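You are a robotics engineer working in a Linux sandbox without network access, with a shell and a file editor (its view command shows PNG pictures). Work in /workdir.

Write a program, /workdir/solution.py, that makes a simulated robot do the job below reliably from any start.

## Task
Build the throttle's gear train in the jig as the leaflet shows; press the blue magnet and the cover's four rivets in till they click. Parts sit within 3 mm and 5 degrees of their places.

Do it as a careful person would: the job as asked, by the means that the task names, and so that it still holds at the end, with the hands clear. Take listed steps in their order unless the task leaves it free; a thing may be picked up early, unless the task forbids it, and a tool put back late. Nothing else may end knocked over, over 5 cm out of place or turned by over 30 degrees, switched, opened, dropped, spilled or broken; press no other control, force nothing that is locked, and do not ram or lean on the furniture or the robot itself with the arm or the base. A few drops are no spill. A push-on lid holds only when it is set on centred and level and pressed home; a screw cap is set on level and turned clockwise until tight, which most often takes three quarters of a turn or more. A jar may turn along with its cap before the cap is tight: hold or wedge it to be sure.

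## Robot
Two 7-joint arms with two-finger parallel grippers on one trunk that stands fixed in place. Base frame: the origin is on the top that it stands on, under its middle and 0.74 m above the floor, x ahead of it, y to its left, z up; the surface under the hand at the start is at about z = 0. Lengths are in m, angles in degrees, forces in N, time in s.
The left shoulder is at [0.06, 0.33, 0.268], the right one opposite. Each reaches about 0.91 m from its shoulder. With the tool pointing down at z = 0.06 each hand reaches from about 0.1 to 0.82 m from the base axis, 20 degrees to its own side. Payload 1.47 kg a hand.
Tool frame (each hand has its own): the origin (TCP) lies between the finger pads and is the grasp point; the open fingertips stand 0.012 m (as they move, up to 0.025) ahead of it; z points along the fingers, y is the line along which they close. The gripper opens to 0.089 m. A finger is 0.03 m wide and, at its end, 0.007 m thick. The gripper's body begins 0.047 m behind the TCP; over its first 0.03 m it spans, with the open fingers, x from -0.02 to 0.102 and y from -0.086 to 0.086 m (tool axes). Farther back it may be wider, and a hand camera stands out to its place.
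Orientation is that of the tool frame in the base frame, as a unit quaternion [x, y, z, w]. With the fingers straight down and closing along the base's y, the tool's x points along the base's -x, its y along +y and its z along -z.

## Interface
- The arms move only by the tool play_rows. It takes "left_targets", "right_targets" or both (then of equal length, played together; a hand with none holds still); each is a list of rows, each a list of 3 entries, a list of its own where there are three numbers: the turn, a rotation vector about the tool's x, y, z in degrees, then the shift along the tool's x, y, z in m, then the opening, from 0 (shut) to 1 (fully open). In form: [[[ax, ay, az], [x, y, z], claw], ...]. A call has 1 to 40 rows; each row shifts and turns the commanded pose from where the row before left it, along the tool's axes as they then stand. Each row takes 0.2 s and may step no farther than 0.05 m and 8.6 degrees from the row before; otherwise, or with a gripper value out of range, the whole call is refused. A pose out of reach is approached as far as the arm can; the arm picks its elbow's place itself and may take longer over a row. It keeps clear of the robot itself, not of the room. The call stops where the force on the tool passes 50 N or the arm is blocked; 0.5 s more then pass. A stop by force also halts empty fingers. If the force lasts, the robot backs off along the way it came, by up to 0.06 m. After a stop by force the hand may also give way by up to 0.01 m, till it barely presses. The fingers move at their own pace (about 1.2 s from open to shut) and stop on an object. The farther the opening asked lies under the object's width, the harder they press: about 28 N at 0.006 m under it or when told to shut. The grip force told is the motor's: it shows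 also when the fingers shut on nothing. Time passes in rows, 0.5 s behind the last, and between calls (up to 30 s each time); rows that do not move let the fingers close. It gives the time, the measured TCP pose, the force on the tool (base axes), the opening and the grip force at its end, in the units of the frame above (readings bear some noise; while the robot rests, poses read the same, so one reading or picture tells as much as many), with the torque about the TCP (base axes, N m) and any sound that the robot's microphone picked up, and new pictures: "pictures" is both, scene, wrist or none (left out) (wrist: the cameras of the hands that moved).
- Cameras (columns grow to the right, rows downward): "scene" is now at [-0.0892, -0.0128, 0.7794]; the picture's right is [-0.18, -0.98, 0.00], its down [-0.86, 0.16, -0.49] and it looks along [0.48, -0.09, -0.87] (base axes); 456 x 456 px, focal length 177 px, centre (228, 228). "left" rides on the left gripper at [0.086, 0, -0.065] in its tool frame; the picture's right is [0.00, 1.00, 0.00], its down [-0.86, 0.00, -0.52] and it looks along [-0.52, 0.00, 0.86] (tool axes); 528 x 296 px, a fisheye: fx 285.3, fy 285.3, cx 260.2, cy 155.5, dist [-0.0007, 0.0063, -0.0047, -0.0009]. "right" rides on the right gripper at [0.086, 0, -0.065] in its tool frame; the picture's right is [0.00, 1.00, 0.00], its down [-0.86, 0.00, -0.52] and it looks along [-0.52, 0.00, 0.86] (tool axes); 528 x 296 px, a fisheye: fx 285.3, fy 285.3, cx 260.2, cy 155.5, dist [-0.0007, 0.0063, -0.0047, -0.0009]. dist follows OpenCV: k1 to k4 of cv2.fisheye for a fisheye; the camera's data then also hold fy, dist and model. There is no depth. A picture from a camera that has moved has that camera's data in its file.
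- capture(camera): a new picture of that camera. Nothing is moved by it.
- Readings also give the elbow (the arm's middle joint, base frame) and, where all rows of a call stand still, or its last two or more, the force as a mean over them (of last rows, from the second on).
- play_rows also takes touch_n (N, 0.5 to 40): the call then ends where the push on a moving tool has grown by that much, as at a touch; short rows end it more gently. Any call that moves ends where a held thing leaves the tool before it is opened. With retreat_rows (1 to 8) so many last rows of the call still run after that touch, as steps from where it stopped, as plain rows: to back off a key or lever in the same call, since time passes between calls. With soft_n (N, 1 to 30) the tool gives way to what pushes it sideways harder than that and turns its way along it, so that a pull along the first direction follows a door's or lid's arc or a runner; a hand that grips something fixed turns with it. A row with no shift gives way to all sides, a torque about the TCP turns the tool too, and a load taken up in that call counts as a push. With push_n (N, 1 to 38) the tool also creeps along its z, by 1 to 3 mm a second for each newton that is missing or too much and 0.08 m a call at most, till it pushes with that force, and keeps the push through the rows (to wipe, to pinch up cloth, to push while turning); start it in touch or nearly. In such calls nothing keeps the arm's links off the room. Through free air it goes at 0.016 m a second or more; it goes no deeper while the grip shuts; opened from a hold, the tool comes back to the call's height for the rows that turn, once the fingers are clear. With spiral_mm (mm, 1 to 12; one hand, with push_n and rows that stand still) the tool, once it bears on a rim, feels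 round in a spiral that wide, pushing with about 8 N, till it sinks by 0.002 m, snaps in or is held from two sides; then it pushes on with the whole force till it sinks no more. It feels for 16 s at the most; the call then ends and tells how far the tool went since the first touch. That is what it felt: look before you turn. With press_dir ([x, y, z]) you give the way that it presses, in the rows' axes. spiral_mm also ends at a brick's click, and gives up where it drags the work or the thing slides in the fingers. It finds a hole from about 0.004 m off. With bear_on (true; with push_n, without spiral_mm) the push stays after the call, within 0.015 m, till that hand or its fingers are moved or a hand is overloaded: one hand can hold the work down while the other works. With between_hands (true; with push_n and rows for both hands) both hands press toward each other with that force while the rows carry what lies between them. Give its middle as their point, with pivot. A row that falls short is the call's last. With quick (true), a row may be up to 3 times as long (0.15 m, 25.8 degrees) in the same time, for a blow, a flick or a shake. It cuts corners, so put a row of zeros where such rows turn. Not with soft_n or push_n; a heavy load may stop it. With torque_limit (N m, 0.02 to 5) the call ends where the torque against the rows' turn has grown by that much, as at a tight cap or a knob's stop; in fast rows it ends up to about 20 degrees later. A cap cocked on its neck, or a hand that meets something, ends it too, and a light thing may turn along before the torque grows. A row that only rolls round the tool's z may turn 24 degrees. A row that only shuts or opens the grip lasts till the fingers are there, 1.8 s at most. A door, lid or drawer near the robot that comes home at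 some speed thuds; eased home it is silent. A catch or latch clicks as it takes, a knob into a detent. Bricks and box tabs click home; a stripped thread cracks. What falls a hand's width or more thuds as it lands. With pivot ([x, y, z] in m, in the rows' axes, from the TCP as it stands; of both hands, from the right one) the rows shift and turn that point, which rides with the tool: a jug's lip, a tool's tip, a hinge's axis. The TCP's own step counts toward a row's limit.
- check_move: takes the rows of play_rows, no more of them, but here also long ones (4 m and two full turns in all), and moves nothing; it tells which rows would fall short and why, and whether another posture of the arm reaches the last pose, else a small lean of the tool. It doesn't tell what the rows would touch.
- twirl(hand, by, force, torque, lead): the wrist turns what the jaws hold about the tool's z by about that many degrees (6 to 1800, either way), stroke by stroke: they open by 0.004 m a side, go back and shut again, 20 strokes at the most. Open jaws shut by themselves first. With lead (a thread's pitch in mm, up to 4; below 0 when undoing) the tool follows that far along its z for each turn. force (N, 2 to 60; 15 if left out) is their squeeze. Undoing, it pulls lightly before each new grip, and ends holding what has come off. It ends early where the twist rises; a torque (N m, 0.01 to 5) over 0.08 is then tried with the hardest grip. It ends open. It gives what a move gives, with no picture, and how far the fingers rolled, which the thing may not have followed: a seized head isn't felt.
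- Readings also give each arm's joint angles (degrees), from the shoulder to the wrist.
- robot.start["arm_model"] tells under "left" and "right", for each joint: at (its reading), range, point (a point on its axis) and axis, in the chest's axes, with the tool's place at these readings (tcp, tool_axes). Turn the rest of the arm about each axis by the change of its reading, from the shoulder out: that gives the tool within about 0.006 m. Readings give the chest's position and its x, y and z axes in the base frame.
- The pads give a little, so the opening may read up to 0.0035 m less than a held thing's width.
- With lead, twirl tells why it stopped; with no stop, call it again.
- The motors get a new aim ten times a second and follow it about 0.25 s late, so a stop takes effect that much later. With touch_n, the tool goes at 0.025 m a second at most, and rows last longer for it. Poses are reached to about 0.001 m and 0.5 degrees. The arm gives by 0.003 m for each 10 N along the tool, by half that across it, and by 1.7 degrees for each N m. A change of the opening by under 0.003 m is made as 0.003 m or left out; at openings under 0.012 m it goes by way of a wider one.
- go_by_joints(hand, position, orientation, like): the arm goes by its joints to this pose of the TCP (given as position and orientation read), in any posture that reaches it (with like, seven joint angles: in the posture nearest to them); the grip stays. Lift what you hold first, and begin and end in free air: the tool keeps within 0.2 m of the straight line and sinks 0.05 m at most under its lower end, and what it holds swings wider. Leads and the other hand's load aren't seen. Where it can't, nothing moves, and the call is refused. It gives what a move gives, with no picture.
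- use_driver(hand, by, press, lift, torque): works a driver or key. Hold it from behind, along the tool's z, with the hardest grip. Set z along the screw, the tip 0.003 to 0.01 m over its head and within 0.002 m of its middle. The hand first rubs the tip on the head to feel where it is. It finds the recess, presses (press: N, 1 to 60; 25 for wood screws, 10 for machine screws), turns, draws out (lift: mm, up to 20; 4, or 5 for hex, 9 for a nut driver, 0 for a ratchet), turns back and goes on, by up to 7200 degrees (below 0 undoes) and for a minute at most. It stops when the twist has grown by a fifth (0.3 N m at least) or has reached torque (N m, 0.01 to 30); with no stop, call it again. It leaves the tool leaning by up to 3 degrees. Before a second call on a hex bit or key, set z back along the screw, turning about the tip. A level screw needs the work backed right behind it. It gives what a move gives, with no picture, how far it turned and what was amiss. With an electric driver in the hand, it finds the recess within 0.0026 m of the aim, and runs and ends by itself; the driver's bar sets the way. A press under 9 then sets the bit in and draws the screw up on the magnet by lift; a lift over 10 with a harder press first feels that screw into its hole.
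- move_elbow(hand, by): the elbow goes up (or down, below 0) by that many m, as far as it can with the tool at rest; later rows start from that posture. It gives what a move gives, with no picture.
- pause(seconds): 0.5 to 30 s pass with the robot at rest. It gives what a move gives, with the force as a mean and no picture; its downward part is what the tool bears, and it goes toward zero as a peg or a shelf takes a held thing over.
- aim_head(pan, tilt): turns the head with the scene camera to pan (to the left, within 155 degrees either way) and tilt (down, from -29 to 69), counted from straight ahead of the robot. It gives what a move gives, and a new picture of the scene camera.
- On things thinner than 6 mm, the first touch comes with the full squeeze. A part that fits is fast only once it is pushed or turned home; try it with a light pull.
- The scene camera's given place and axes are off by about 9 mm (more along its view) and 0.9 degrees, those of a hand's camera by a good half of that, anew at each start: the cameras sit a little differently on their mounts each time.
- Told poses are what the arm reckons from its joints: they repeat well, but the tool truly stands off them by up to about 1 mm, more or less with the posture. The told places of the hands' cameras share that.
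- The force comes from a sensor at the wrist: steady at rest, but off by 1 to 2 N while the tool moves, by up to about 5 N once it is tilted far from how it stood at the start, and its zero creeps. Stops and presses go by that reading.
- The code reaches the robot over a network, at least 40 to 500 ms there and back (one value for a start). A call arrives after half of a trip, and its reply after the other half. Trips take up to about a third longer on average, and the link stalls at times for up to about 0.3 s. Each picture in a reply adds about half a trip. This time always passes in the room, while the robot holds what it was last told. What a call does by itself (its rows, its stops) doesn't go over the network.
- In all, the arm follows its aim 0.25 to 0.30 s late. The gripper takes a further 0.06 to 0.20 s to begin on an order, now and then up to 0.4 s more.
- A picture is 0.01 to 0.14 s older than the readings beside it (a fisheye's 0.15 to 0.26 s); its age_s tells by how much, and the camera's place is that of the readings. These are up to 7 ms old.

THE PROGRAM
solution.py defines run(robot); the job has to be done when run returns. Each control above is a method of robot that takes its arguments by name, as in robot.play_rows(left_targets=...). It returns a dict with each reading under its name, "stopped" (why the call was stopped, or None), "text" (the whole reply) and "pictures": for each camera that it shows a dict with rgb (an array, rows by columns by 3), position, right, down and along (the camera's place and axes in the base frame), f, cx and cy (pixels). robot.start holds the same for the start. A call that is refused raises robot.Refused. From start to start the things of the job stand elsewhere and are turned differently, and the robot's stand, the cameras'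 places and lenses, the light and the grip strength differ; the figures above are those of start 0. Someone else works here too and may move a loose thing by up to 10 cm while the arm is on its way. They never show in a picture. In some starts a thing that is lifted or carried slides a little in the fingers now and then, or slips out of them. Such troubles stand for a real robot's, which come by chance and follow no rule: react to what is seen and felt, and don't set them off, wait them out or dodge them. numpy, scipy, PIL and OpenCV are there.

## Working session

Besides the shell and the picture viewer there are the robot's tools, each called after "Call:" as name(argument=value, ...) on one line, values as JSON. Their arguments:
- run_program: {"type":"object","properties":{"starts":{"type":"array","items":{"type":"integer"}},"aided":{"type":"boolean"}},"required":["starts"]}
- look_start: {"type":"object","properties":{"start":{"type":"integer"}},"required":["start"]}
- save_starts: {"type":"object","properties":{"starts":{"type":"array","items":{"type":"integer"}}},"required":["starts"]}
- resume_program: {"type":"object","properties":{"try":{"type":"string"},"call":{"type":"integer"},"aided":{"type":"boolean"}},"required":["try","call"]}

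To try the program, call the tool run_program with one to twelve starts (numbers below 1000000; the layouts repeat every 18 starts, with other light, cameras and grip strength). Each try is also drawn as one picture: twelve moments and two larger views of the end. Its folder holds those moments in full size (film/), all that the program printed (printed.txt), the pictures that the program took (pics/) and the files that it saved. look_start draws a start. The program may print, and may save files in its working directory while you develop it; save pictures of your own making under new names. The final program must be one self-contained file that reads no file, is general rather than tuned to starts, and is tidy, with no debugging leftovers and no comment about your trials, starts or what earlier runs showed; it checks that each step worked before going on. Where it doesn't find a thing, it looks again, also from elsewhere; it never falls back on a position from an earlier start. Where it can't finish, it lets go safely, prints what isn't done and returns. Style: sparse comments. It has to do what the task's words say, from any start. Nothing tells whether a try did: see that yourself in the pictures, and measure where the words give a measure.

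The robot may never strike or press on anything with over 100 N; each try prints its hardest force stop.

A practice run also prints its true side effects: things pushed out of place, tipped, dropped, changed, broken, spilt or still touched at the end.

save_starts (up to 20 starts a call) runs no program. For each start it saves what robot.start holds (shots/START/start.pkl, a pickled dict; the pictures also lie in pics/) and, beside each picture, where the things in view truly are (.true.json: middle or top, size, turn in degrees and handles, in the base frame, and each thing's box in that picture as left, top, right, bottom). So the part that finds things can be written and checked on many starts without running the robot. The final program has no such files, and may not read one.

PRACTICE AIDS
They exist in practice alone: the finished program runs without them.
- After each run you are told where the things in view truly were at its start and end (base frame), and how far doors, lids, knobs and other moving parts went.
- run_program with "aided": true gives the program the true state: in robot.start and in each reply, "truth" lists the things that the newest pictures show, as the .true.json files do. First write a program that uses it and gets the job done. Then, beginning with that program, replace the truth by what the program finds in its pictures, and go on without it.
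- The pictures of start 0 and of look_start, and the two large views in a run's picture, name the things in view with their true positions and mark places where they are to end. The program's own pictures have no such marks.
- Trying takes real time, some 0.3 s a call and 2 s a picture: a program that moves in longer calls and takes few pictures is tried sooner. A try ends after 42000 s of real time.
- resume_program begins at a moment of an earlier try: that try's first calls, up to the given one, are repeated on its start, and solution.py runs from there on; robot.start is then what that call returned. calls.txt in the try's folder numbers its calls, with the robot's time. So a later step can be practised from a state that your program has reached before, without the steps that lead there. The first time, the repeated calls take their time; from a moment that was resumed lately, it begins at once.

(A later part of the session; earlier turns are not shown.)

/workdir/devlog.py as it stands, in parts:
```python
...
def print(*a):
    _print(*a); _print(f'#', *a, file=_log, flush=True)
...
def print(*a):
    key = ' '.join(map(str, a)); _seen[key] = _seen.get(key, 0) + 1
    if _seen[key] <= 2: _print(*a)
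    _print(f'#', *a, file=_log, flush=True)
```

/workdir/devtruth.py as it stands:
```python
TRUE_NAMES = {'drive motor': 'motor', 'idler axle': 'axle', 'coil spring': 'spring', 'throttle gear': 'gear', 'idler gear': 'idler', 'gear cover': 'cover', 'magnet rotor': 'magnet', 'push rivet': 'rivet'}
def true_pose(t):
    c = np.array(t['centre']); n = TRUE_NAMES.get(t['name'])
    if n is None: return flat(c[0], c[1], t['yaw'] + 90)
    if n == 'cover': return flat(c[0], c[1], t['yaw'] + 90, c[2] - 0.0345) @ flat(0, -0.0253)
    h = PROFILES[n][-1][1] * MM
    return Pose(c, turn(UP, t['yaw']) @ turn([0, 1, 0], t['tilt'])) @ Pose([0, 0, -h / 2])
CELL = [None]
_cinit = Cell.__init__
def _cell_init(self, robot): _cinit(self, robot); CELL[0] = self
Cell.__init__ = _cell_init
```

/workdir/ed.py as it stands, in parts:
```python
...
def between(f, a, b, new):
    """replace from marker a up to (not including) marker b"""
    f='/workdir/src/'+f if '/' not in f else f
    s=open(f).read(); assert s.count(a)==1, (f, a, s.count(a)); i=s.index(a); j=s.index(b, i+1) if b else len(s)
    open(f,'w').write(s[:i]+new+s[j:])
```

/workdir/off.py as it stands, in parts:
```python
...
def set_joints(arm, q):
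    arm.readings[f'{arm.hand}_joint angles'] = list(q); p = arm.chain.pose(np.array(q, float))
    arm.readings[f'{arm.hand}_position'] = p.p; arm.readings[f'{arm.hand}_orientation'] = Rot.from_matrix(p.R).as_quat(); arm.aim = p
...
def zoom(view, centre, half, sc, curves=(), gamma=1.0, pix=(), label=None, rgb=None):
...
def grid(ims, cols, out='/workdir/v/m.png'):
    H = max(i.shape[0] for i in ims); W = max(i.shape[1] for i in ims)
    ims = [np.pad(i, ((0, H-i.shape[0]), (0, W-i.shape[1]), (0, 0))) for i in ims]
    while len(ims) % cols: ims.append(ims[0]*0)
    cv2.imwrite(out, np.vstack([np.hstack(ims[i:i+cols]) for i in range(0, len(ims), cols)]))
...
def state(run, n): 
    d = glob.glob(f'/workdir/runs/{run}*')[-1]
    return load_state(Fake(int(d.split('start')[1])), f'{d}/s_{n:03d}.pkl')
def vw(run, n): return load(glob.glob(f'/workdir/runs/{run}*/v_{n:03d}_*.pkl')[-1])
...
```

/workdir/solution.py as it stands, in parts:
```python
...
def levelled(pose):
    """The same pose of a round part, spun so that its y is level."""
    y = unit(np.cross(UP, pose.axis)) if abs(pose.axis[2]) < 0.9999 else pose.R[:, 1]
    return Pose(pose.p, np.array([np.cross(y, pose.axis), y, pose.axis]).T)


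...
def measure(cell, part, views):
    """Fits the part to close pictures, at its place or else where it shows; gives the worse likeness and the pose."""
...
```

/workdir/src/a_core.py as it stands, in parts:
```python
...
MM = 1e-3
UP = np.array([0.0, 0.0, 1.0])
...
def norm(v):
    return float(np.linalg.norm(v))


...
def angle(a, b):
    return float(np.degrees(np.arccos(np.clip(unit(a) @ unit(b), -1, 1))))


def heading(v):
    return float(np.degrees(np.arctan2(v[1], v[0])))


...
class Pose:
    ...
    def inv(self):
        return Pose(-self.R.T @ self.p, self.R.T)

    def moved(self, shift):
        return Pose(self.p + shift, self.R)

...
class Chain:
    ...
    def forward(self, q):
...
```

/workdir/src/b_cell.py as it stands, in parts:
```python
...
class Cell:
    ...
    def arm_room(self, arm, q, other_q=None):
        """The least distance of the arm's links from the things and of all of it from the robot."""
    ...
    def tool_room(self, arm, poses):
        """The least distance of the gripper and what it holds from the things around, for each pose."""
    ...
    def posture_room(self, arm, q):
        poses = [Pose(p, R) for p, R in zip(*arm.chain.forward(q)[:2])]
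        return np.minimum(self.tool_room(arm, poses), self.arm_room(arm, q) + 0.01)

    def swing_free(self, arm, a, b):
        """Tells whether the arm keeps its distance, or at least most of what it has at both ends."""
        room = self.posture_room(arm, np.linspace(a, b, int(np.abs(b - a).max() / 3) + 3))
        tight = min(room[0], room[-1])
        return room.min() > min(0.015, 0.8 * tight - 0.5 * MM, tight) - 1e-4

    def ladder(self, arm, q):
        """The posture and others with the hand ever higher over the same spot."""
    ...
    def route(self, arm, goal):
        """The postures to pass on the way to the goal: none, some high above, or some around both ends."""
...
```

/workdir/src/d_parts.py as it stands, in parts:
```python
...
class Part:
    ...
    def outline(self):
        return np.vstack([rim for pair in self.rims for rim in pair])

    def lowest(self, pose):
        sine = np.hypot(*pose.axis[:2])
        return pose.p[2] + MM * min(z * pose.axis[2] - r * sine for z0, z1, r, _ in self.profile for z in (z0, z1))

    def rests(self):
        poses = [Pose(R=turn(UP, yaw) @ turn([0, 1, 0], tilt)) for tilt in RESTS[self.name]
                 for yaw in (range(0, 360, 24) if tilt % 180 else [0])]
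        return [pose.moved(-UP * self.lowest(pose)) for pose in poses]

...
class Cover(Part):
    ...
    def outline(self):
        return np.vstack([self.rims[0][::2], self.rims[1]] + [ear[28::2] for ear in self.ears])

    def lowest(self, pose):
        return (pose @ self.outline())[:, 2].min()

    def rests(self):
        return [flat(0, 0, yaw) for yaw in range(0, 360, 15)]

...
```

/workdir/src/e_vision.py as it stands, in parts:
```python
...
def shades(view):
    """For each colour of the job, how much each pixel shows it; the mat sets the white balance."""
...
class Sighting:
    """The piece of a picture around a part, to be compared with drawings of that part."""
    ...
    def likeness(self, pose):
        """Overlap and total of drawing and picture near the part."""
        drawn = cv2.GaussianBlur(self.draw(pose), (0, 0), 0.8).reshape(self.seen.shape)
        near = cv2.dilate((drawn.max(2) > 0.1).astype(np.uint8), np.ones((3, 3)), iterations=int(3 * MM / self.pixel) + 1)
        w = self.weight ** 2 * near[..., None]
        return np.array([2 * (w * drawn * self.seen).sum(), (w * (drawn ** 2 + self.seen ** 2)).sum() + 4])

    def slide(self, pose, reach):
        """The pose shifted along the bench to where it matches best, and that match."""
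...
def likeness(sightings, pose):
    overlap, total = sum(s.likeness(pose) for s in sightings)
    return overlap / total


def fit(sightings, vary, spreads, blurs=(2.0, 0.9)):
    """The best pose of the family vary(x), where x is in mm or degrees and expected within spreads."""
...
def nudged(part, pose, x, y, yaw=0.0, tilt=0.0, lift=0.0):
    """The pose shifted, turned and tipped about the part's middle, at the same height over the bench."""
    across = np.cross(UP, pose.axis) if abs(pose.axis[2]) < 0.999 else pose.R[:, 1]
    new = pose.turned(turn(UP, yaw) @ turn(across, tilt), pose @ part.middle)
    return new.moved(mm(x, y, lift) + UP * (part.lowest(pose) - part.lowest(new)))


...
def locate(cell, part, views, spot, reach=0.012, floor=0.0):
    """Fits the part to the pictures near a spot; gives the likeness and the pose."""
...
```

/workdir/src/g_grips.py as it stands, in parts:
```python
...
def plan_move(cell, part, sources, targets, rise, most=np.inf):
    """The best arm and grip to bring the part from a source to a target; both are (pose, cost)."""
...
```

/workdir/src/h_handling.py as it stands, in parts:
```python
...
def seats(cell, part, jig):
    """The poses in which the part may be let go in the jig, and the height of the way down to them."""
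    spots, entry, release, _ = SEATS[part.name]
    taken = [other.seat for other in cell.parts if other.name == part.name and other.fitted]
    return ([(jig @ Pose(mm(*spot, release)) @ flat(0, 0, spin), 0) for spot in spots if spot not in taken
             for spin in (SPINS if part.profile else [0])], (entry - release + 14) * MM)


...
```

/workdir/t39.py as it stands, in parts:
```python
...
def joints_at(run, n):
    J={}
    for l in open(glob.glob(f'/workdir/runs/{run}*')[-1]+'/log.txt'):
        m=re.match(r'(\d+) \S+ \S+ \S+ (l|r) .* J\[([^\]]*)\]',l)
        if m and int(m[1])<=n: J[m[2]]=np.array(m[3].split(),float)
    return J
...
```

```bash
cd /workdir && cat > t42.py <<'E'
from t39 import *
run='037_start62'
cell=state(run,207); J=joints_at(run,216)
for arm in cell.arms.values(): set_joints(arm,J[arm.hand[0]])
arm=cell.arms['right']; arm.readings['right_gripper_width']=0.026
part=cell.part('idler')
plan=plan_move(cell,part,[(part.pose,0)],*seats(cell,part,cell.jig),most=5.9)
goal=plan.pick.posture
print(plan.pick.arm.hand, np.round(goal), cell.jig.p, heading(cell.jig.R[:,0]))
set_joints(arm,joints_at(run,215)['r']); print(np.round(cell.route(arm,goal)))
set_joints(arm,J['r'])
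q=np.linspace(arm.joints,goal,21)
p=arm.chain.forward(q)[0]
r=cell.posture_room(arm,q)
for a,b,c in zip(q,p,r): print(np.round(a), np.round(b*1e3), np.round((cell.jig.inv()@b)*1e3), round(c*1e3,1))
E
python3 t42.py; grep -n "^217" runs/037_start62/log.txt | cut -c150-900; sed -n 1,60p devlog.py; grep -A12 '^41[01]' runs/037_start62/calls.txt | cut -c1-400 | head -20
```

```text
right [ 33.  23.  45. 119.  -3.  50.  69.] [0.26 0.05 0.  ] -0.14485089688163172
[[ -1. -29.   1. 110.  -0. 100.  60.]
 [ 33.  20.  45. 118.  -0.  54.  68.]
 [ 33.  23.  45. 119.  -3.  50.  69.]]
[ 15.  -9.  26. 125.  -7.  67.  61.] [389. -82. 231.] [ 129. -128.  231.] 20.0
[ 16.  -7.  27. 125.  -7.  66.  61.] [383. -68. 223.] [ 123. -114.  223.] 20.0
[ 17.  -6.  28. 124.  -7.  65.  62.] [376. -53. 215.] [116. -99. 215.] 20.0
[ 18.  -4.  29. 124.  -6.  64.  62.] [368. -39. 206.] [109. -85. 206.] 20.0
[ 19.  -3.  30. 124.  -6.  64.  63.] [360. -25. 198.] [100. -71. 198.] 20.0
[ 20.  -1.  31. 124.  -6.  63.  63.] [351. -11. 190.] [ 91. -57. 190.] 20.0
[ 20.   1.  32. 123.  -6.  62.  63.] [341.   2. 182.] [ 81. -44. 182.] 20.0
[ 21.   2.  33. 123.  -6.  61.  64.] [330.  16. 174.] [ 70. -31. 174.] 20.0
[ 22.   4.  34. 123.  -6.  60.  64.] [319.  28. 166.] [ 59. -18. 166.] 20.0
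[ 23.   6.  35. 122.  -5.  59.  65.] [306.  41. 159.] [ 47.  -6. 159.] 20.0
[ 24.   7.  36. 122.  -5.  59.  65.] [294.  53. 151.] [ 34.   6. 151.] 14.6
[ 25.   9.  37. 122.  -5.  58.  66.] [280.  64. 144.] [ 20.  18. 144.] 2.1
[ 26.  10.  38. 121.  -5.  57.  66.] [266.  75. 137.] [  6.  29. 137.] -2.5
[ 27.  12.  39. 121.  -5.  56.  66.] [251.  86. 130.] [ -9.  40. 130.] -0.5
[ 28.  14.  39. 121.  -4.  55.  67.] [236.  96. 124.] [-24.  50. 124.] 0.3
[ 29.  15.  40. 121.  -4.  54.  67.] [220. 106. 118.] [-40.  59. 118.] 2.1
[ 30.  17.  41. 120.  -4.  53.  68.] [204. 115. 112.] [-56.  68. 112.] 0.1
[ 30.  19.  42. 120.  -4.  53.  68.] [187. 123. 107.] [-73.  76. 107.] 7.6
[ 31.  20.  43. 120.  -4.  52.  68.] [170. 131. 102.] [-90.  84. 102.] 20.0
[ 32.  22.  44. 119.  -4.  51.  69.] [152. 138.  97.] [-108.   92.   97.] 20.0
[ 33.  23.  45. 119.  -3.  50.  69.] [135. 145.  93.] [-126.   98.   93.] 20.0
d (right hand): the force on the tool passed its limit at 50 N (the readings are from after the stop); the commanded pose is now the measured one
import pickle, sys, time
_log = open('log.txt', 'w')
_call = Arm.call
_N = [0]; _T0 = time.time()
_print = print
def print(*a):
    _print(*a); _print(f'#', *a, file=_log, flush=True)
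def note(*a):
    _print(f'#', *a, file=_log, flush=True)
def _r(v, n=1): return np.round(np.array(v, float), n).tolist()
def _logged(self, control, **kw):
    t0 = time.process_time()
    try: rep = _call(self, control, **kw)
    except Exception as e:
        _print('REFUSED', control, e, kw.get('like'), file=_log, flush=True); raise
    _N[0] += 1
    who = sys._getframe(1); names = []
    while who and len(names) < 4:
        if who.f_code.co_name not in ('play', '_look', '_logged'): names.append(who.f_code.co_name)
        who = who.f_back
    opts = {k: (_r(v, 2) if k == 'press_dir' else v) for k, v in kw.items() if k not in ('hand', 'position', 'orientation', 'camera', 'like') and not k.endswith('targets')}
    rows = kw.get(self.hand + '_targets')
    extra = [l for l in rep['text'].split('\n') if not l.startswith(('stops so far', 't:', 'left_', 'right_', 'chest', 'head pan', 'pictures', 'left joints', 'right joints'))]
    _print(_N[0], f"t{self.readings['t']} c{t0:.0f} r{time.time()-_T0:.0f}", self.hand[0], '<'.join(names), len(rows) if rows else '', opts or '', 'p', _r(self.pose.p*1e3), 'F', _r(self.force), 'w', round(self.width*1e3, 1), 'g', rep.get(self.hand+'_grip_force'), ('J' + str(np.round(self.joints).astype(int))) if control == 'go_by_joints' else '', ' | '.join(extra).replace('the force on the tool changed by as much as was asked; the commanded pose now lies on the row\'s line, as far along as the tool got', 'TOUCH'), file=_log, flush=True)
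    if control == 'go_by_joints' and np.abs(self.joints - kw['like']).max() > 8 and abs(self.joints[1]) > 6: note('OTHER POSTURE', np.round(kw['like']), np.round(self.joints))
    return rep
Arm.call = _logged
_look0 = Arm.look
def _look(self):
    view = _look0(self)
    f = sys._getframe(1)
    while f.f_code.co_name in ('look', 'look_at'): f = f.f_back
    who = f.f_code.co_name
    view.name = f'v_{_N[0]:03d}_{who}'
    pickle.dump(dict(rgb=view.rgb, focal=view.focal, centre=view.centre, dist=view.dist, told=(view.told.p, view.told.R), tool=(view.tool.p, view.tool.R), width=view.width, mount=view.mount.copy(), hand=self.hand, truth=self.readings.get('truth')), open(view.name + '.pkl', 'wb'))
    return view
Arm.look = _look
_seen = {}
def print(*a):
    key = ' '.join(map(str, a)); _seen[key] = _seen.get(key, 0) + 1
    if _seen[key] <= 2: _print(*a)
    _print(f'#', *a, file=_log, flush=True)
410 879.0 s play_rows
411 880.1 s play_rows
412 881.3 s play_rows
413 882.5 s play_rows
414 883.6 s play_rows
415 885.8 s play_rows
416 886.1 s capture
417 888.2 s go_by_joints
418 890.3 s go_by_joints
419 890.8 s capture
420 893.6 s go_by_joints
421 893.9 s capture
422 898.5 s play_rows
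423 900.9 s go_by_joints
```

```bash
cd /workdir && cat > t42.py <<'E'
from t39 import *
run='037_start62'
cell=state(run,207); J=joints_at(run,211)
for arm in cell.arms.values(): set_joints(arm,J[arm.hand[0]])
arm=cell.arms['right']; arm.readings['right_gripper_width']=0.026
part=cell.part('idler')
views=[vw(run,209),vw(run,211)]
sc,pose=measure(cell,part,views); part.pose=levelled(pose)
plan=plan_move(cell,part,[(part.pose,0)],*seats(cell,part,cell.jig),most=5.9)
goal=plan.pick.posture
print(plan.pick.arm.hand, np.round(goal), arm.joints)
set_joints(cell.arms['left'],joints_at(run,214)['l'])
stops=cell.route(arm,goal); print(np.round(stops))
for a,b in zip([arm.joints]+stops,stops):
  q=np.linspace(a,b,21)
  p=arm.chain.forward(q)[0]
  r=cell.posture_room(arm,q)
  print(np.round(r*1e3))
for a,b,c in zip(q,p,r): print(np.round(a), np.round(b*1e3), np.round((cell.jig.inv()@b)*1e3), round(c*1e3,1))
E
python3 t42.py; sed -n 213,220p runs/037_start62/calls.txt; diff <(sed -n '/def swing_free/,/def ladder/p' runs/037_start62/solution.py) <(sed -n '/def swing_free/,/def ladder/p' src/b_cell.py)
```

```text
right [ 32.  19.  45. 125.   2.  41. -91.] [-58. -40.  -1. 132.  -1.  89.   1.]
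[[-58. -30.  -1. 101.  -1. 110.   1.]
 [ 32.  15.  45. 124.   6.  45. -92.]
 [ 32.  19.  45. 125.   2.  41. -91.]]
[20. 20. 20. 20. 20. 20. 20. 20. 20. 20. 20. 20. 20. 20. 20. 20. 20. 20. 20. 20. 20.]
[20. 20. 20. 20. 20. 20. 20. 20. 20. 20. 20. 20. 20. 20. 20. 20. 20. 20. 10. 16. 10.]
[10. 10. 10. 11. 11. 12. 12. 12. 13. 13. 14. 14. 15. 15. 16. 16. 17. 17. 18. 18. 19.]
[ 32.  15.  45. 124.   6.  45. -92.] [134. 147. 118.] [-126.  101.  118.] 9.7
[ 32.  15.  45. 124.   6.  44. -92.] [134. 147. 116.] [-126.  101.  116.] 10.1
[ 32.  16.  45. 124.   6.  44. -92.] [135. 147. 115.] [-126.  101.  115.] 10.5
[ 32.  16.  45. 124.   5.  44. -92.] [135. 147. 114.] [-125.  101.  114.] 10.9
[ 32.  16.  45. 124.   5.  44. -92.] [135. 147. 112.] [-125.  101.  112.] 11.2
[ 32.  16.  45. 124.   5.  44. -92.] [135. 147. 111.] [-125.  101.  111.] 11.6
[ 32.  16.  45. 124.   5.  43. -92.] [135. 147. 110.] [-125.  101.  110.] 12.1
[ 32.  17.  45. 125.   5.  43. -92.] [135. 147. 109.] [-125.  101.  109.] 12.5
[ 32.  17.  45. 125.   5.  43. -92.] [135. 147. 107.] [-125.  101.  107.] 12.9
[ 32.  17.  45. 125.   4.  43. -92.] [135. 147. 106.] [-125.  101.  106.] 13.3
[ 32.  17.  45. 125.   4.  43. -92.] [135. 147. 105.] [-125.  101.  105.] 13.8
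[ 32.  17.  45. 125.   4.  43. -91.] [135. 147. 104.] [-125.  101.  104.] 14.3
[ 32.  18.  45. 125.   4.  42. -91.] [135. 147. 102.] [-125.  101.  102.] 14.7
[ 32.  18.  45. 125.   4.  42. -91.] [135. 147. 101.] [-125.  101.  101.] 15.2
[ 32.  18.  45. 125.   3.  42. -91.] [135. 147. 100.] [-125.  101.  100.] 15.7
[ 32.  18.  45. 125.   3.  42. -91.] [135. 147.  99.] [-125.  101.   99.] 16.2
[ 32.  18.  45. 125.   3.  42. -91.] [135. 147.  97.] [-125.  101.   97.] 16.7
[ 32.  19.  45. 125.   3.  41. -91.] [135. 147.  96.] [-125.  101.   96.] 17.2
[ 32.  19.  45. 125.   3.  41. -91.] [135. 147.  95.] [-126.  101.   95.] 17.7
[ 32.  19.  45. 125.   3.  41. -91.] [134. 147.  94.] [-126.  101.   94.] 18.2
[ 32.  19.  45. 125.   2.  41. -91.] [134. 147.  93.] [-126.  101.   93.] 18.8
213 454.2 s go_by_joints
214 457.0 s go_by_joints
215 460.5 s go_by_joints
216 462.1 s go_by_joints
217 463.8 s go_by_joints
218 466.9 s play_rows
219 472.5 s go_by_joints
220 475.3 s go_by_joints
```

```bash
cd /workdir && cat > t42.py <<'E'
from t39 import *
run='037_start62'
cell=state(run,207); J=joints_at(run,215)
for arm in cell.arms.values(): set_joints(arm,J[arm.hand[0]])
arm=cell.arms['right']; arm.readings['right_gripper_width']=0.026
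part=cell.part('idler')
print(part.pose.p)
mid=joints_at(run,216)['r']
for goal in (2*mid-J['r'], joints_at(run,217)['r']):
  q=np.linspace(J['r'] if goal[2]>45 else mid,goal,21)
  p,R=arm.chain.forward(q)[:2]
  t=cell.tool_room(arm,[Pose(a,b) for a,b in zip(p,R)]); r=cell.arm_room(arm,q)
  for a,b,c,d,e in list(zip(q,p,t,r,R))[8:]: print(np.round(a), np.round(b*1e3), np.round((cell.jig.inv()@b)*1e3), round(c*1e3,1), round(d*1e3,1), np.round(e[:,2],2))
  print()
E
python3 t42.py; ls runs/037_start62/film; cat runs/037_start62/printed.txt | tail -20 | cut -c1-300
```

```text
[0.14 0.15 0.  ]
[ 12. -14.  21. 126.  -6.  71.  61.] [ 404. -138.  258.] [ 144. -185.  258.] 20.0 50.0 [ 0.05 -0.18 -0.98]
[ 13. -12.  24. 125.  -6.  69.  61.] [ 398. -110.  245.] [ 138. -157.  245.] 20.0 50.0 [ 0.06 -0.18 -0.98]
[ 15.  -9.  26. 125.  -7.  67.  61.] [389. -82. 231.] [ 129. -128.  231.] 20.0 50.0 [ 0.07 -0.18 -0.98]
[ 17.  -6.  28. 125.  -8.  65.  61.] [377. -54. 218.] [ 117. -100.  218.] 20.0 50.0 [ 0.08 -0.17 -0.98]
[ 18.  -4.  31. 124.  -8.  63.  61.] [362. -26. 205.] [102. -72. 205.] 20.0 50.0 [ 0.08 -0.16 -0.98]
[ 20.  -2.  34. 124.  -9.  61.  61.] [344.   1. 192.] [ 84. -45. 192.] 20.0 50.0 [ 0.08 -0.14 -0.99]
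[ 21.   1.  36. 124. -10.  59.  61.] [323.  27. 180.] [ 63. -19. 180.] 20.0 50.0 [ 0.08 -0.13 -0.99]
[ 23.   4.  38. 124. -10.  58.  62.] [299.  52. 168.] [ 39.   6. 168.] 20.0 50.0 [ 0.07 -0.11 -0.99]
[ 25.   6.  41. 123. -11.  56.  62.] [272.  76. 157.] [ 12.  29. 157.] 12.4 50.0 [ 0.06 -0.08 -0.99]
[ 26.   8.  44. 123. -12.  54.  62.] [242.  98. 148.] [-18.  51. 148.] 5.9 50.0 [ 0.05 -0.06 -1.  ]
[ 28.  11.  46. 123. -13.  52.  62.] [210. 118. 139.] [-50.  71. 139.] 15.7 44.3 [ 0.03 -0.03 -1.  ]
[ 29.  14.  48. 122. -13.  50.  62.] [175. 135. 132.] [-85.  89. 132.] 20.0 15.5 [-0.   -0.01 -1.  ]
[ 31.  16.  51. 122. -14.  48.  62.] [139. 151. 126.] [-121.  104.  126.] 20.0 -8.7 [-0.03  0.02 -1.  ]

[ 21.  -1.  32. 124. -10.  62.  61.] [348.  -6. 191.] [ 88. -52. 191.] 20.0 50.0 [ 0.08 -0.16 -0.98]
[ 22.  -0.  32. 124. -10.  61.  61.] [341.   3. 186.] [ 82. -43. 186.] 20.0 50.0 [ 0.08 -0.16 -0.98]
[ 22.   0.  33. 124. -10.  60.  62.] [334.  12. 181.] [ 74. -34. 181.] 20.0 50.0 [ 0.08 -0.15 -0.99]
[ 23.   1.  34. 124. -11.  60.  62.] [326.  21. 176.] [ 67. -25. 176.] 20.0 50.0 [ 0.08 -0.15 -0.99]
[ 24.   2.  34. 124. -11.  59.  62.] [318.  30. 171.] [ 59. -16. 171.] 20.0 50.0 [ 0.08 -0.14 -0.99]
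[ 25.   3.  35. 124. -12.  59.  62.] [310.  39. 166.] [ 50.  -8. 166.] 20.0 50.0 [ 0.08 -0.14 -0.99]
[ 26.   4.  36. 124. -12.  58.  62.] [301.  47. 162.] [ 42.   1. 162.] 20.0 50.0 [ 0.08 -0.13 -0.99]
[ 26.   5.  36. 124. -12.  57.  62.] [292.  55. 157.] [ 33.   9. 157.] 18.9 50.0 [ 0.08 -0.12 -0.99]
[ 27.   6.  37. 123. -13.  57.  62.] [283.  63. 152.] [ 23.  17. 152.] 10.0 50.0 [ 0.07 -0.12 -0.99]
[ 28.   7.  38. 123. -13.  56.  62.] [273.  71. 148.] [ 13.  25. 148.] 2.0 50.0 [ 0.07 -0.11 -0.99]
[ 28.   8.  39. 123. -13.  55.  62.] [263.  79. 143.] [  3.  32. 143.] 1.1 50.0 [ 0.07 -0.11 -0.99]
[ 29.   9.  39. 123. -14.  55.  62.] [253.  86. 139.] [ -7.  39. 139.] 6.6 50.0 [ 0.06 -0.1  -0.99]
[ 30.  10.  40. 123. -14.  54.  62.] [242.  93. 135.] [-18.  47. 135.] -2.8 50.0 [ 0.06 -0.09 -0.99]

00_0s.png
01_44s.png
02_76s.png
03_115s.png
04_162s.png
05_230s.png
06_293s.png
07_410s.png
08_510s.png
09_711s.png
10_835s.png
11_964s.png
idler: the arm did not get there
The gear train is built; the magnet and all four rivets clicked.
```

```bash
cd /workdir && cat ed.py && python3 - <<'E'
from ed import *
between('src/b_cell.py', '    def swing_free(', '    def ladder(', '''    def swing_free(self, arm, a, b):
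        """Tells whether the arm keeps its distance; close to a tight end, most of the room there will do."""
        q = np.linspace(a, b, int(np.abs(b - a).max() / 3) + 3)
        p, R, _, _ = arm.chain.forward(q)
        links, tool = self.arm_room(arm, q) + 0.01, self.tool_room(arm, [Pose(*pose) for pose in zip(p, R)])
        link_ends, tool_ends = (np.minimum(0.8 * room - 0.5 * MM, room - 0.1 * MM)[[0, -1]] for room in (links, tool))
        away = np.maximum(0, np.linalg.norm(p[:, None] - p[[0, -1]], axis=-1) - 0.04)
        wanted = np.minimum(0.015, (tool_ends + 0.4 * away).min(1))
        return (tool > wanted).all() and links.min() > min(0.015, *link_ends)

''')
E
sed -n '/def posture_room/,/def ladder/p' src/b_cell.py; python3 sm.py 037_start54
```

```text
def sub(f, a, b):
    f='/workdir/src/'+f if '/' not in f else f
    s=open(f).read(); assert s.count(a)==1, (f, a, s.count(a)); open(f,'w').write(s.replace(a,b))
def between(f, a, b, new):
    """replace from marker a up to (not including) marker b"""
    f='/workdir/src/'+f if '/' not in f else f
    s=open(f).read(); assert s.count(a)==1, (f, a, s.count(a)); i=s.index(a); j=s.index(b, i+1) if b else len(s)
    open(f,'w').write(s[:i]+new+s[j:])
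    def posture_room(self, arm, q):
        poses = [Pose(p, R) for p, R in zip(*arm.chain.forward(q)[:2])]
        return np.minimum(self.tool_room(arm, poses), self.arm_room(arm, q) + 0.01)

    def swing_free(self, arm, a, b):
        """Tells whether the arm keeps its distance; close to a tight end, most of the room there will do."""
        q = np.linspace(a, b, int(np.abs(b - a).max() / 3) + 3)
        p, R, _, _ = arm.chain.forward(q)
        links, tool = self.arm_room(arm, q) + 0.01, self.tool_room(arm, [Pose(*pose) for pose in zip(p, R)])
        link_ends, tool_ends = (np.minimum(0.8 * room - 0.5 * MM, room - 0.1 * MM)[[0, -1]] for room in (links, tool))
        away = np.maximum(0, np.linalg.norm(p[:, None] - p[[0, -1]], axis=-1) - 0.04)
        wanted = np.minimum(0.015, (tool_ends + 0.4 * away).min(1))
        return (tool > wanted).all() and links.min() > min(0.015, *link_ends)

    def ladder(self, arm, q):
== 037_start54
24 # level left -0.1 True
47 # level right -0.8 True
138 # in TRUE [ 1.5  0.3 -2.8] tilt 0/0
161 # aslant [45.  0.  0.]
217 # inspect idler 0.96 err [0.5 1.1 4.4] tilt 140/42 yaw 177/157.0
217 # relay idler right (14, 5) 18.9 48 [0.26 0.15 0.01] 60
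222 # hover idler 0.98 0.65 [ 0.52 -1.24 -0.  ] err [ 1.  -0.2  4.4] tilt 140/42 yaw 176/157.0 True
226 # gripped v_226_see_gripped idler 0.83 0.22 [-0.5  0.  -1.1] TRUE [-4.   0.3  1.9] tilt 41/140
231 # held v_231_lay idler 0.07 0.16 [ -4.6   0.  -16. ] 0.35 TRUE [-3.5 -0.7  2.1] tilt 121/60
244 # relay idler left (14, 7) 16.2 48 [0.26 0.14 0.02] 75
275 # gripped v_275_see_gripped idler 0.75 0.08 [-6.2 -0.   5.6] TRUE [0.1 0.7 0.8] tilt 41/42
276 # idler: the idler is not between the fingers
283 # inspect idler 0.99 at [294.8 190.2  13.5] tilt 180
283 # relay idler left (14, 7) 17.0 48 [0.26 0.14 0.02] 75
287 # hover idler 1.0 0.79 [ 0.55 -0.51  0.  ] at [295.4 189.6  13.5] tilt 180 True
343 # cover: the cover is not between the fingers
     (x2)
376 # held v_376_insert cover 0.98 0.5 [1.5 0.  5.5] 0.65 TRUE [1.5 0.  5. ] tilt 1/0
394 # relay rivet right (14, 6) 7.0 48 [0.26 0.15 0.01] 90
446 # relay rivet right (14, 6) 6.8 48 [0.26 0.15 0.01] 90
575 # The gear train is built; the magnet and all four rivets clicked.
   end 577
```

```bash
cd /workdir && cat t33.py; ls runs/037_start54/ | grep -E "v_2[0-9][0-9]|s_" | tr '\n' ' '; awk '/^207 /{f=1} /^290 /{f=0} f' runs/037_start54/log.txt | cut -c1-190 | grep -v "look<" | head -90
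```

```text
from off import *
ims=[]
for a in sys.argv[2:]:
    run,k=a.split(':'); v=vw(run,int(k)); name=sys.argv[1]
    T=[t for t in v.truth or [] if TRUE_NAMES.get(t['name'])==name]; t=min(T,key=lambda t:norm(np.array(t['centre'])-v.tool.p)); c=np.array(t['centre']); half=0.04/norm(c-v.eye)*285
    p=make(name); P=true_pose(t)
    ims.append(zoom(v,c,half,200/half,[P@p.outline()],label=a))
    ims.append(zoom(v,c,half,200/half,[P@p.outline()],rgb=(np.dstack([shades(v)[p.colours[0]]]*3)*255).astype(np.uint8)))
grid(ims,4)
s_059.pkl s_086.pkl s_114.pkl s_147.pkl s_180.pkl s_213.pkl s_235.pkl s_263.pkl s_277.pkl s_299.pkl s_328.pkl s_344.pkl s_359.pkl s_389.pkl s_408.pkl s_441.pkl s_463.pkl s_498.pkl s_536.pkl v_201_insert.pkl v_204_insert.pkl v_213_press.pkl v_215_inspect.pkl v_217_inspect.pkl v_222_take.pkl v_226_see_gripped.pkl v_231_lay.pkl v_238_inspect.pkl v_240_inspect.pkl v_242_inspect.pkl v_244_inspect.pkl v_250_take.pkl v_254_see_gripped.pkl v_258_lay.pkl v_266_inspect.pkl v_268_inspect.pkl v_271_take.pkl v_275_see_gripped.pkl v_279_seek.pkl v_281_inspect.pkl v_283_inspect.pkl v_287_take.pkl v_291_see_gripped.pkl v_295_lay.pkl 207 t371.8 c40 r328 r line<press<fit_part<run 5 {'touch_n': 4} p [359.6, -54.5, 162.3] F [0.2, -0.1, 0.3] w 0.0 g 22.8  
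208 t375.3 c40 r330 r line<press<fit_part<run 16 {'touch_n': 4} p [360.1, -53.9, 144.8] F [-0.2, 0.0, 1.1] w 0.0 g 21.8  stopped in row 14 (right hand): TOUCH
# press touch magnet [0.1 0.1 1.2]
209 t376.1 c40 r331 r line<press<fit_part<run 1  p [360.1, -53.8, 144.7] F [-1.6, -1.1, 4.7] w 0.0 g 21.3  
210 t377.0 c40 r331 r line<press<fit_part<run 1  p [360.0, -53.9, 144.6] F [-1.4, -1.6, 9.8] w 0.0 g 22.0  
211 t377.9 c40 r332 r line<press<fit_part<run 1  p [360.0, -53.9, 144.5] F [-3.1, -2.9, 14.1] w 0.0 g 21.5  
# press end [0.  0.1 0.9] [-3.3 -2.8 13.8] 0
212 t379.5 c40 r333 r line<press<fit_part<run 5  p [360.0, -54.2, 185.3] F [0.1, -0.1, 0.7] w 0.0 g 22.7  
# pressed [([0.2, -0.1, 114.0], 0, -19.0)]
# STATE 213 idler
214 t381.9 c41 r336 r swing_to<follow<travel<look_at   p [466.1, 201.4, 87.6] F [-0.1, 0.3, 0.7] w 0.0 g 23.0 J[ 42  43   3  83  37  52 -99] 
216 t384.4 c41 r339 r swing_to<follow<travel<look_at   p [431.8, 236.1, 97.0] F [-0.1, 0.0, 0.7] w 0.0 g 22.9 J[  57   45    2   74  -11   56 -115] 
# inspect idler 0.96 err [0.5 1.1 4.4] tilt 140/42 yaw 177/157.0
# relay idler right (14, 5) 18.9 48 [0.26 0.15 0.01] 60
218 t415.8 c78 r392 r grip<take<lay_anew<fetch 1  p [431.6, 236.1, 96.7] F [-0.1, 0.0, 0.8] w 26.0 g 0.1  
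219 t419.6 c79 r395 r swing_to<follow<travel<take   p [441.7, 172.1, 63.1] F [0.5, -0.4, 0.5] w 26.0 g 0.0 J[ 47  45  23  87 -60  66   8] 
220 t422.9 c79 r397 r swing_to<follow<travel<take   p [439.7, 233.7, 143.6] F [1.1, -0.4, 0.4] w 26.0 g 0.0 J[  36   44   43   99 -109   74  132] 
221 t423.9 c79 r397 r swing_to<follow<travel<take   p [439.4, 232.9, 88.6] F [0.9, -0.2, 0.3] w 26.0 g 0.0 J[  37   52   43   98 -115   77  136] 
# hover idler 0.98 0.65 [ 0.52 -1.24 -0.  ] err [ 1.  -0.2  4.4] tilt 140/42 yaw 176/157.0 True
223 t425.2 c79 r399 r line<settle<take<lay_anew 1  p [440.6, 232.1, 78.9] F [0.7, -0.2, 0.6] w 26.0 g 0.0  
224 t427.6 c79 r400 r line<take<lay_anew<fetch 9 {'touch_n': 6} p [440.5, 231.9, 43.8] F [0.8, -0.4, 0.9] w 26.0 g 0.0  
225 t429.1 c79 r401 r grip<take<lay_anew<fetch 1  p [440.6, 231.8, 43.4] F [0.7, -0.3, 0.9] w 14.0 g 20.4  
# gripped v_226_see_gripped idler 0.83 0.22 [-0.5  0.  -1.1] TRUE [-4.   0.3  1.9] tilt 41/140
227 t431.9 c79 r405 r line<lift<take<lay_anew 9 {'touch_n': 10} p [440.1, 232.8, 87.9] F [0.8, -0.1, 0.7] w 14.0 g 20.2  
228 t433.2 c79 r406 r swing_to<follow<travel<carry   p [440.4, 232.5, 113.7] F [1.2, -0.3, 0.7] w 14.0 g 20.6 J[  37   49   43   98 -112   76  134] 
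REFUSED go_by_joints a move was refused: it found no way there; nothing moved [22.51455491157816, 19.216578395269455, 45.716965049209364, 131.57946767725608, -55.39240675089388, 24.450031254
229 t436.2 c79 r410 r swing_to<swing_to<follow<travel   p [334.0, 181.6, 72.8] F [0.3, -0.2, 0.9] w 14.0 g 19.6 J[ 29  34  45 115 -83  51  31] 
230 t439.1 c79 r413 r swing_to<swing_to<follow<travel   p [246.4, 144.8, 80.2] F [0.1, -0.3, 0.9] w 14.0 g 20.7 J[ 22  19  46 132 -55  25 -72] 
# held v_231_lay idler 0.07 0.16 [ -4.6   0.  -16. ] 0.35 TRUE [-3.5 -0.7  2.1] tilt 121/60
232 t440.4 c79 r415 r line<settle<lay<lay_anew 2  p [246.6, 145.0, 50.5] F [0.3, -0.3, 0.8] w 14.0 g 20.4  
233 t442.9 c79 r418 r line<lay<lay_anew<fetch 9 {'touch_n': 4} p [246.2, 145.2, 32.8] F [0.2, -0.2, 0.3] w 14.0 g 20.7  
234 t443.9 c79 r419 r grip<let_go<lay<lay_anew 1  p [246.4, 145.3, 33.0] F [0.2, -0.3, 0.5] w 19.2 g 0.0  
235 t446.4 c79 r420 r line<lift<lay<lay_anew 9 {'touch_n': 10} p [246.3, 145.1, 77.9] F [0.3, -0.2, 0.8] w 19.2 g 0.1  
# STATE 235 idler
236 t448.1 c80 r422 r swing_to<follow<travel<look_at   p [246.4, 144.1, 102.3] F [0.1, -0.8, 0.6] w 19.2 g 0.2 J[ 23  14  46 132 -45  25 -80] 
237 t450.5 c80 r423 r swing_to<follow<travel<look_at   p [305.3, 130.0, 95.2] F [-0.5, 0.0, 1.0] w 19.2 g 0.0 J[  48   24    3  112   36   56 -123] 
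239 t453.3 c80 r426 r swing_to<follow<travel<look_at   p [258.0, 143.2, 104.7] F [0.2, 0.0, 0.7] w 19.2 g 0.1 J[  25   19   45  123  -30   40 -119] 
# inspect idler 0.99 err [ 0.1  0.7 -0.5] tilt 180/180 yaw -177/-131.0
241 t457.0 c82 r431 r swing_to<follow<travel<look_at   p [284.9, 145.1, 83.6] F [-0.3, 0.0, 1.0] w 19.2 g 0.2 J[  19   44   45   96   -3   68 -119] 
243 t459.0 c82 r433 r swing_to<follow<travel<look_at   p [232.4, 138.6, 93.1] F [0.1, 0.0, 0.6] w 19.2 g 0.0 J[  27   18   45  126  -31   38 -116] 
# inspect idler 0.98 err [-0.2  0.2 -0.5] tilt 180/180 yaw -178/-131.0
# relay idler left (14, 7) 16.2 48 [0.26 0.14 0.02] 75
245 t490.3 c166 r543 r swing_to<follow<park<travel   p [232.2, 138.6, 148.5] F [0.0, -0.1, 1.0] w 19.2 g 0.1 J[  27   10   46  124  -19   44 -125] 
246 t492.3 c166 r545 r swing_to<follow<park<travel   p [462.1, -324.9, 256.8] F [-0.2, -0.1, 1.1] w 19.2 g 0.1 J[-17 -15  23 128  -9  66 -63] 
247 t495.2 c166 r546 r swing_to<follow<park<travel   p [195.9, -563.3, 347.3] F [-0.2, -0.1, 1.4] w 19.2 g 0.1 J[-60 -40   0 132   0  89   0] 
248 t497.6 c166 r548 l swing_to<follow<travel<take   p [340.0, 410.4, 174.0] F [-0.3, 0.0, -0.3] w 25.2 g 0.1 J[-36   4  19 123   2  93 -72] 
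249 t499.9 c166 r549 l swing_to<follow<travel<take   p [263.3, 144.9, 83.0] F [0.4, -0.8, -0.1] w 25.2 g 0.0 J[ -22   48   46  115    4   96 -145] 
# hover idler 1.0 0.82 [0.18 1.01 0.  ] err [-0.1  1.2 -0.5] tilt 180/180 yaw -178/-131.0 True
251 t500.9 c166 r551 l line<settle<take<lay_anew 1  p [263.4, 146.2, 72.5] F [0.1, -0.3, 0.0] w 25.2 g 0.2  
252 t503.4 c166 r552 l line<take<lay_anew<fetch 9 {'touch_n': 6} p [263.4, 146.8, 37.1] F [0.1, -0.6, -0.1] w 25.2 g 0.0  
253 t505.4 c166 r554 l grip<take<lay_anew<fetch 1  p [263.5, 146.7, 37.1] F [0.1, -0.6, 0.1] w 12.7 g 20.9  
# gripped v_254_see_gripped idler 0.92 0.26 [-0.   0.  -0.1] TRUE [ 0.5 -0.2 -0.2] tilt 180/180
255 t508.2 c167 r558 l line<lift<take<lay_anew 9 {'touch_n': 10} p [263.5, 146.8, 82.3] F [0.2, -0.4, -0.5] w 12.7 g 20.6  
256 t512.6 c167 r564 l swing_to<follow<travel<carry   p [256.2, 126.0, 166.1] F [0.0, -0.1, -0.3] w 12.7 g 20.3 J[ 18 -28  44 149  -8  66 -58] 
257 t513.8 c167 r565 l swing_to<follow<travel<carry   p [256.2, 126.1, 76.0] F [-0.2, 0.2, -0.5] w 12.7 g 20.7 J[ 17 -10  47 154 -23  52 -40] 
# held v_258_lay idler 0.82 0.07 [-1.2  0.  -2. ] 0.18 TRUE [-0.3  0.  -0.7] tilt 75/75
259 t515.0 c167 r567 l line<settle<lay<lay_anew 2  p [255.4, 125.4, 46.3] F [-0.2, -0.1, -0.2] w 12.7 g 19.9  
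260 t516.0 c167 r568 l line<settle<lay<lay_anew 1  p [256.6, 126.4, 46.5] F [-0.3, 0.0, -0.3] w 12.7 g 20.5  
261 t518.6 c167 r571 l line<lay<lay_anew<fetch 9 {'touch_n': 4} p [256.5, 125.8, 31.0] F [-0.4, -0.5, 0.1] w 12.7 g 21.0  stopped in row 9 (left hand): TOUCH
262 t519.7 c167 r573 l grip<let_go<lay<lay_anew 1  p [256.5, 125.8, 30.9] F [-0.3, -0.3, -0.4] w 19.2 g 0.1  
263 t522.2 c167 r575 l line<lift<lay<lay_anew 9 {'touch_n': 10} p [256.5, 125.9, 75.8] F [-0.3, -0.1, -0.4] w 19.2 g 0.1  
# STATE 263 idler
264 t523.6 c167 r576 l swing_to<follow<travel<look_at   p [256.6, 126.2, 101.2] F [-0.2, -0.3, -0.3] w 19.2 g 0.0 J[ 19 -15  45 153 -18  55 -46] 
265 t525.5 c167 r577 l swing_to<follow<travel<look_at   p [277.0, 161.7, 98.8] F [-0.2, -0.1, -0.5] w 19.2 g 0.1 J[  30  -27    2  166   18   42 -102] 
267 t529.5 c168 r581 l swing_to<follow<travel<look_at   p [285.0, 150.0, 98.9] F [0.0, -0.2, -0.4] w 19.2 g 0.0 J[ 33 -17   2 157   8  48  29] 
# inspect idler 0.98 err [0.4 0.4 0.6] tilt 42/41 yaw 65/10.0
# plan left (14, 0) 2.0 [ 0.   0.  44.1] 26 [0. 0. 1.]
269 t532.1 c169 r584 l grip<take<fetch<fit_part 1  p [285.0, 150.1, 98.8] F [0.0, -0.3, -0.4] w 26.0 g 0.0  
270 t533.8 c169 r587 l swing_to<follow<travel<take   p [276.0, 166.6, 82.4] F [-0.4, 0.2, -0.8] w 26.0 g 0.1 J[ 10 -12  -1 162  50  57  35] 
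# hover idler 0.99 0.98 [-1.38 -1.01  0.  ] err [-1.  -0.6  0.6] tilt 42/41 yaw 64/10.0 False
272 t534.9 c169 r589 l line<settle<take<fetch 1  p [275.2, 167.1, 72.3] F [0.3, 0.1, -0.6] w 26.0 g 0.0  
273 t537.3 c169 r590 l line<take<fetch<fit_part 9 {'touch_n': 6} p [275.4, 167.2, 37.9] F [0.1, 0.4, -0.7] w 26.0 g 0.0  
274 t538.8 c169 r591 l grip<take<fetch<fit_part 1  p [275.3, 167.3, 37.9] F [0.1, 0.3, -0.4] w 14.8 g 21.5  
# gripped v_275_see_gripped idler 0.75 0.08 [-6.2 -0.   5.6] TRUE [0.1 0.7 0.8] tilt 41/42
276 t541.3 c169 r595 l line<lift<take<fetch 9 {'touch_n': 10} p [275.0, 167.2, 78.2] F [0.3, -0.1, -0.7] w 6.4 g 0.0  stopped in row 9 (left hand): the held thing left the tool; the commande
# idler: the idler is not between the fingers
277 t542.5 c169 r595 l grip<recover<fit_part<run 1  p [275.1, 167.2, 78.3] F [0.0, 0.3, -0.9] w 18.3 g 0.0  
# STATE 277 idler
278 t545.1 c170 r597 l swing_to<follow<travel<look_at   p [246.1, 183.4, 280.4] F [0.2, 0.2, -0.9] w 18.3 g 0.1 J[ 25 -81  -2 168  16  68 -39] 
280 t548.2 c170 r600 l swing_to<follow<travel<look_at   p [301.7, 202.8, 92.8] F [-0.2, 0.0, -0.5] w 18.3 g 0.1 J[  22  -24    0  165   16   42 -111] 
282 t552.2 c171 r604 l swing_to<follow<travel<look_at   p [309.1, 190.2, 93.2] F [-0.3, -0.6, -0.5] w 18.3 g 0.1 J[ 27 -16   0 157   6  47  23] 
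# inspect idler 0.99 at [294.8 190.2  13.5] tilt 180
# relay idler left (14, 7) 17.0 48 [0.26 0.14 0.02] 75
284 t583.5 c260 r722 l grip<take<lay_anew<fetch 1  p [309.0, 190.2, 93.1] F [-0.2, -0.5, -0.5] w 25.2 g 0.1  
285 t588.2 c260 r725 l swing_to<follow<travel<take   p [310.9, 180.5, 107.5] F [0.0, -0.7, -0.2] w 25.2 g 0.0 J[  -6   52   45   98  -16  119 -156] 
286 t589.1 c260 r725 l swing_to<follow<travel<take   p [310.7, 180.7, 83.0] F [-0.1, -0.7, -0.2] w 25.2 g 0.0 J[  -6   56   46   98  -18  118 -154] 
# hover idler 1.0 0.79 [ 0.55 -0.51  0.  ] at [295.4 189.6  13.5] tilt 180 True
288 t590.2 c260 r727 l line<settle<take<lay_anew 1  p [310.8, 179.8, 72.7] F [0.1, -1.1, 0.0] w 25.2 g 0.0  
289 t592.6 c260 r728 l line<take<lay_anew<fetch 9 {'touch_n': 6} p [310.9, 180.1, 37.3] F [0.2, -0.8, -0.1] w 25.2 g 0.0  
```

```bash
cd /workdir && cat > t43.py <<'E'
from off import *
run='037_start54'
cell=state(run,213); part=cell.part('idler'); views=[vw(run,215),vw(run,217)]
print('prior tilt',angle(part.pose.axis,UP), part.pose.p)
spot=part.pose@part.middle
t=[t for t in views[0].truth if TRUE_NAMES.get(t['name'])=='idler'][0]; print(t)
guesses=[pose.moved((spot - pose @ part.middle) * [1, 1, 0]) for pose in part.rests()]
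S=[Sighting(cell,v,part,guesses[0],0.02) for v in views]
first=max(S,key=lambda s:s.share/s.pixel)
ims=[]
res={}
for sc,pose in sorted((first.slide(g,0.012) for g in guesses),key=lambda p:-p[0])[:12]:
    f=fit(S,lambda x:nudged(part,pose,*x),[30,30,60],(2.0,))
    print(round(sc),round(angle(pose.axis,UP)),round(heading(pose.axis)),'->',round(heading(f.axis)),round(likeness(S,f),3))
    res.setdefault(round(angle(pose.axis,UP)),f)
sc,best=locate(cell,part,views,spot); print(sc,angle(best.axis,UP),part.lowest(best))
for v in views:
    c=np.array(t['centre']); half=0.035/norm(c-v.eye)*285
    ims.append(zoom(v,c,half,170/half))
    ims.append(zoom(v,c,half,170/half,rgb=(np.dstack([shades(v)['ivory']]*3)*255).astype(np.uint8)))
    ims.append(zoom(v,c,half,170/half,[res[42]@part.outline()]))
    ims.append(zoom(v,c,half,170/half,[best@part.outline()]))
grid(ims,4)
E
python3 t43.py
```

```text
prior tilt 141.10068914848722 [0.45 0.24 0.03]
{'name': 'idler gear', 'centre': [0.444, 0.235, 0.014], 'size': [0.041, 0.041, 0.027], 'yaw': 157.0, 'tilt': 42, 'foot_top_z': [-0.013, 0.041]}
3142 42 0 -> -3 0.975
3103 147 168 -> 174 0.955
3086 42 168 -> 171 0.871
3084 147 -168 -> 176 0.956
3081 147 0 -> 0 0.887
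3054 0 0 -> 0 0.918
3045 147 -24 -> -63 0.884
3040 180 0 -> 0 0.919
3019 42 -168 -> 169 0.872
2990 147 24 -> 33 0.879
2969 42 -24 -> -3 0.975
2959 147 -48 -> -54 0.883
0.9754761 140.2689413124822 0.002197637987718385
```

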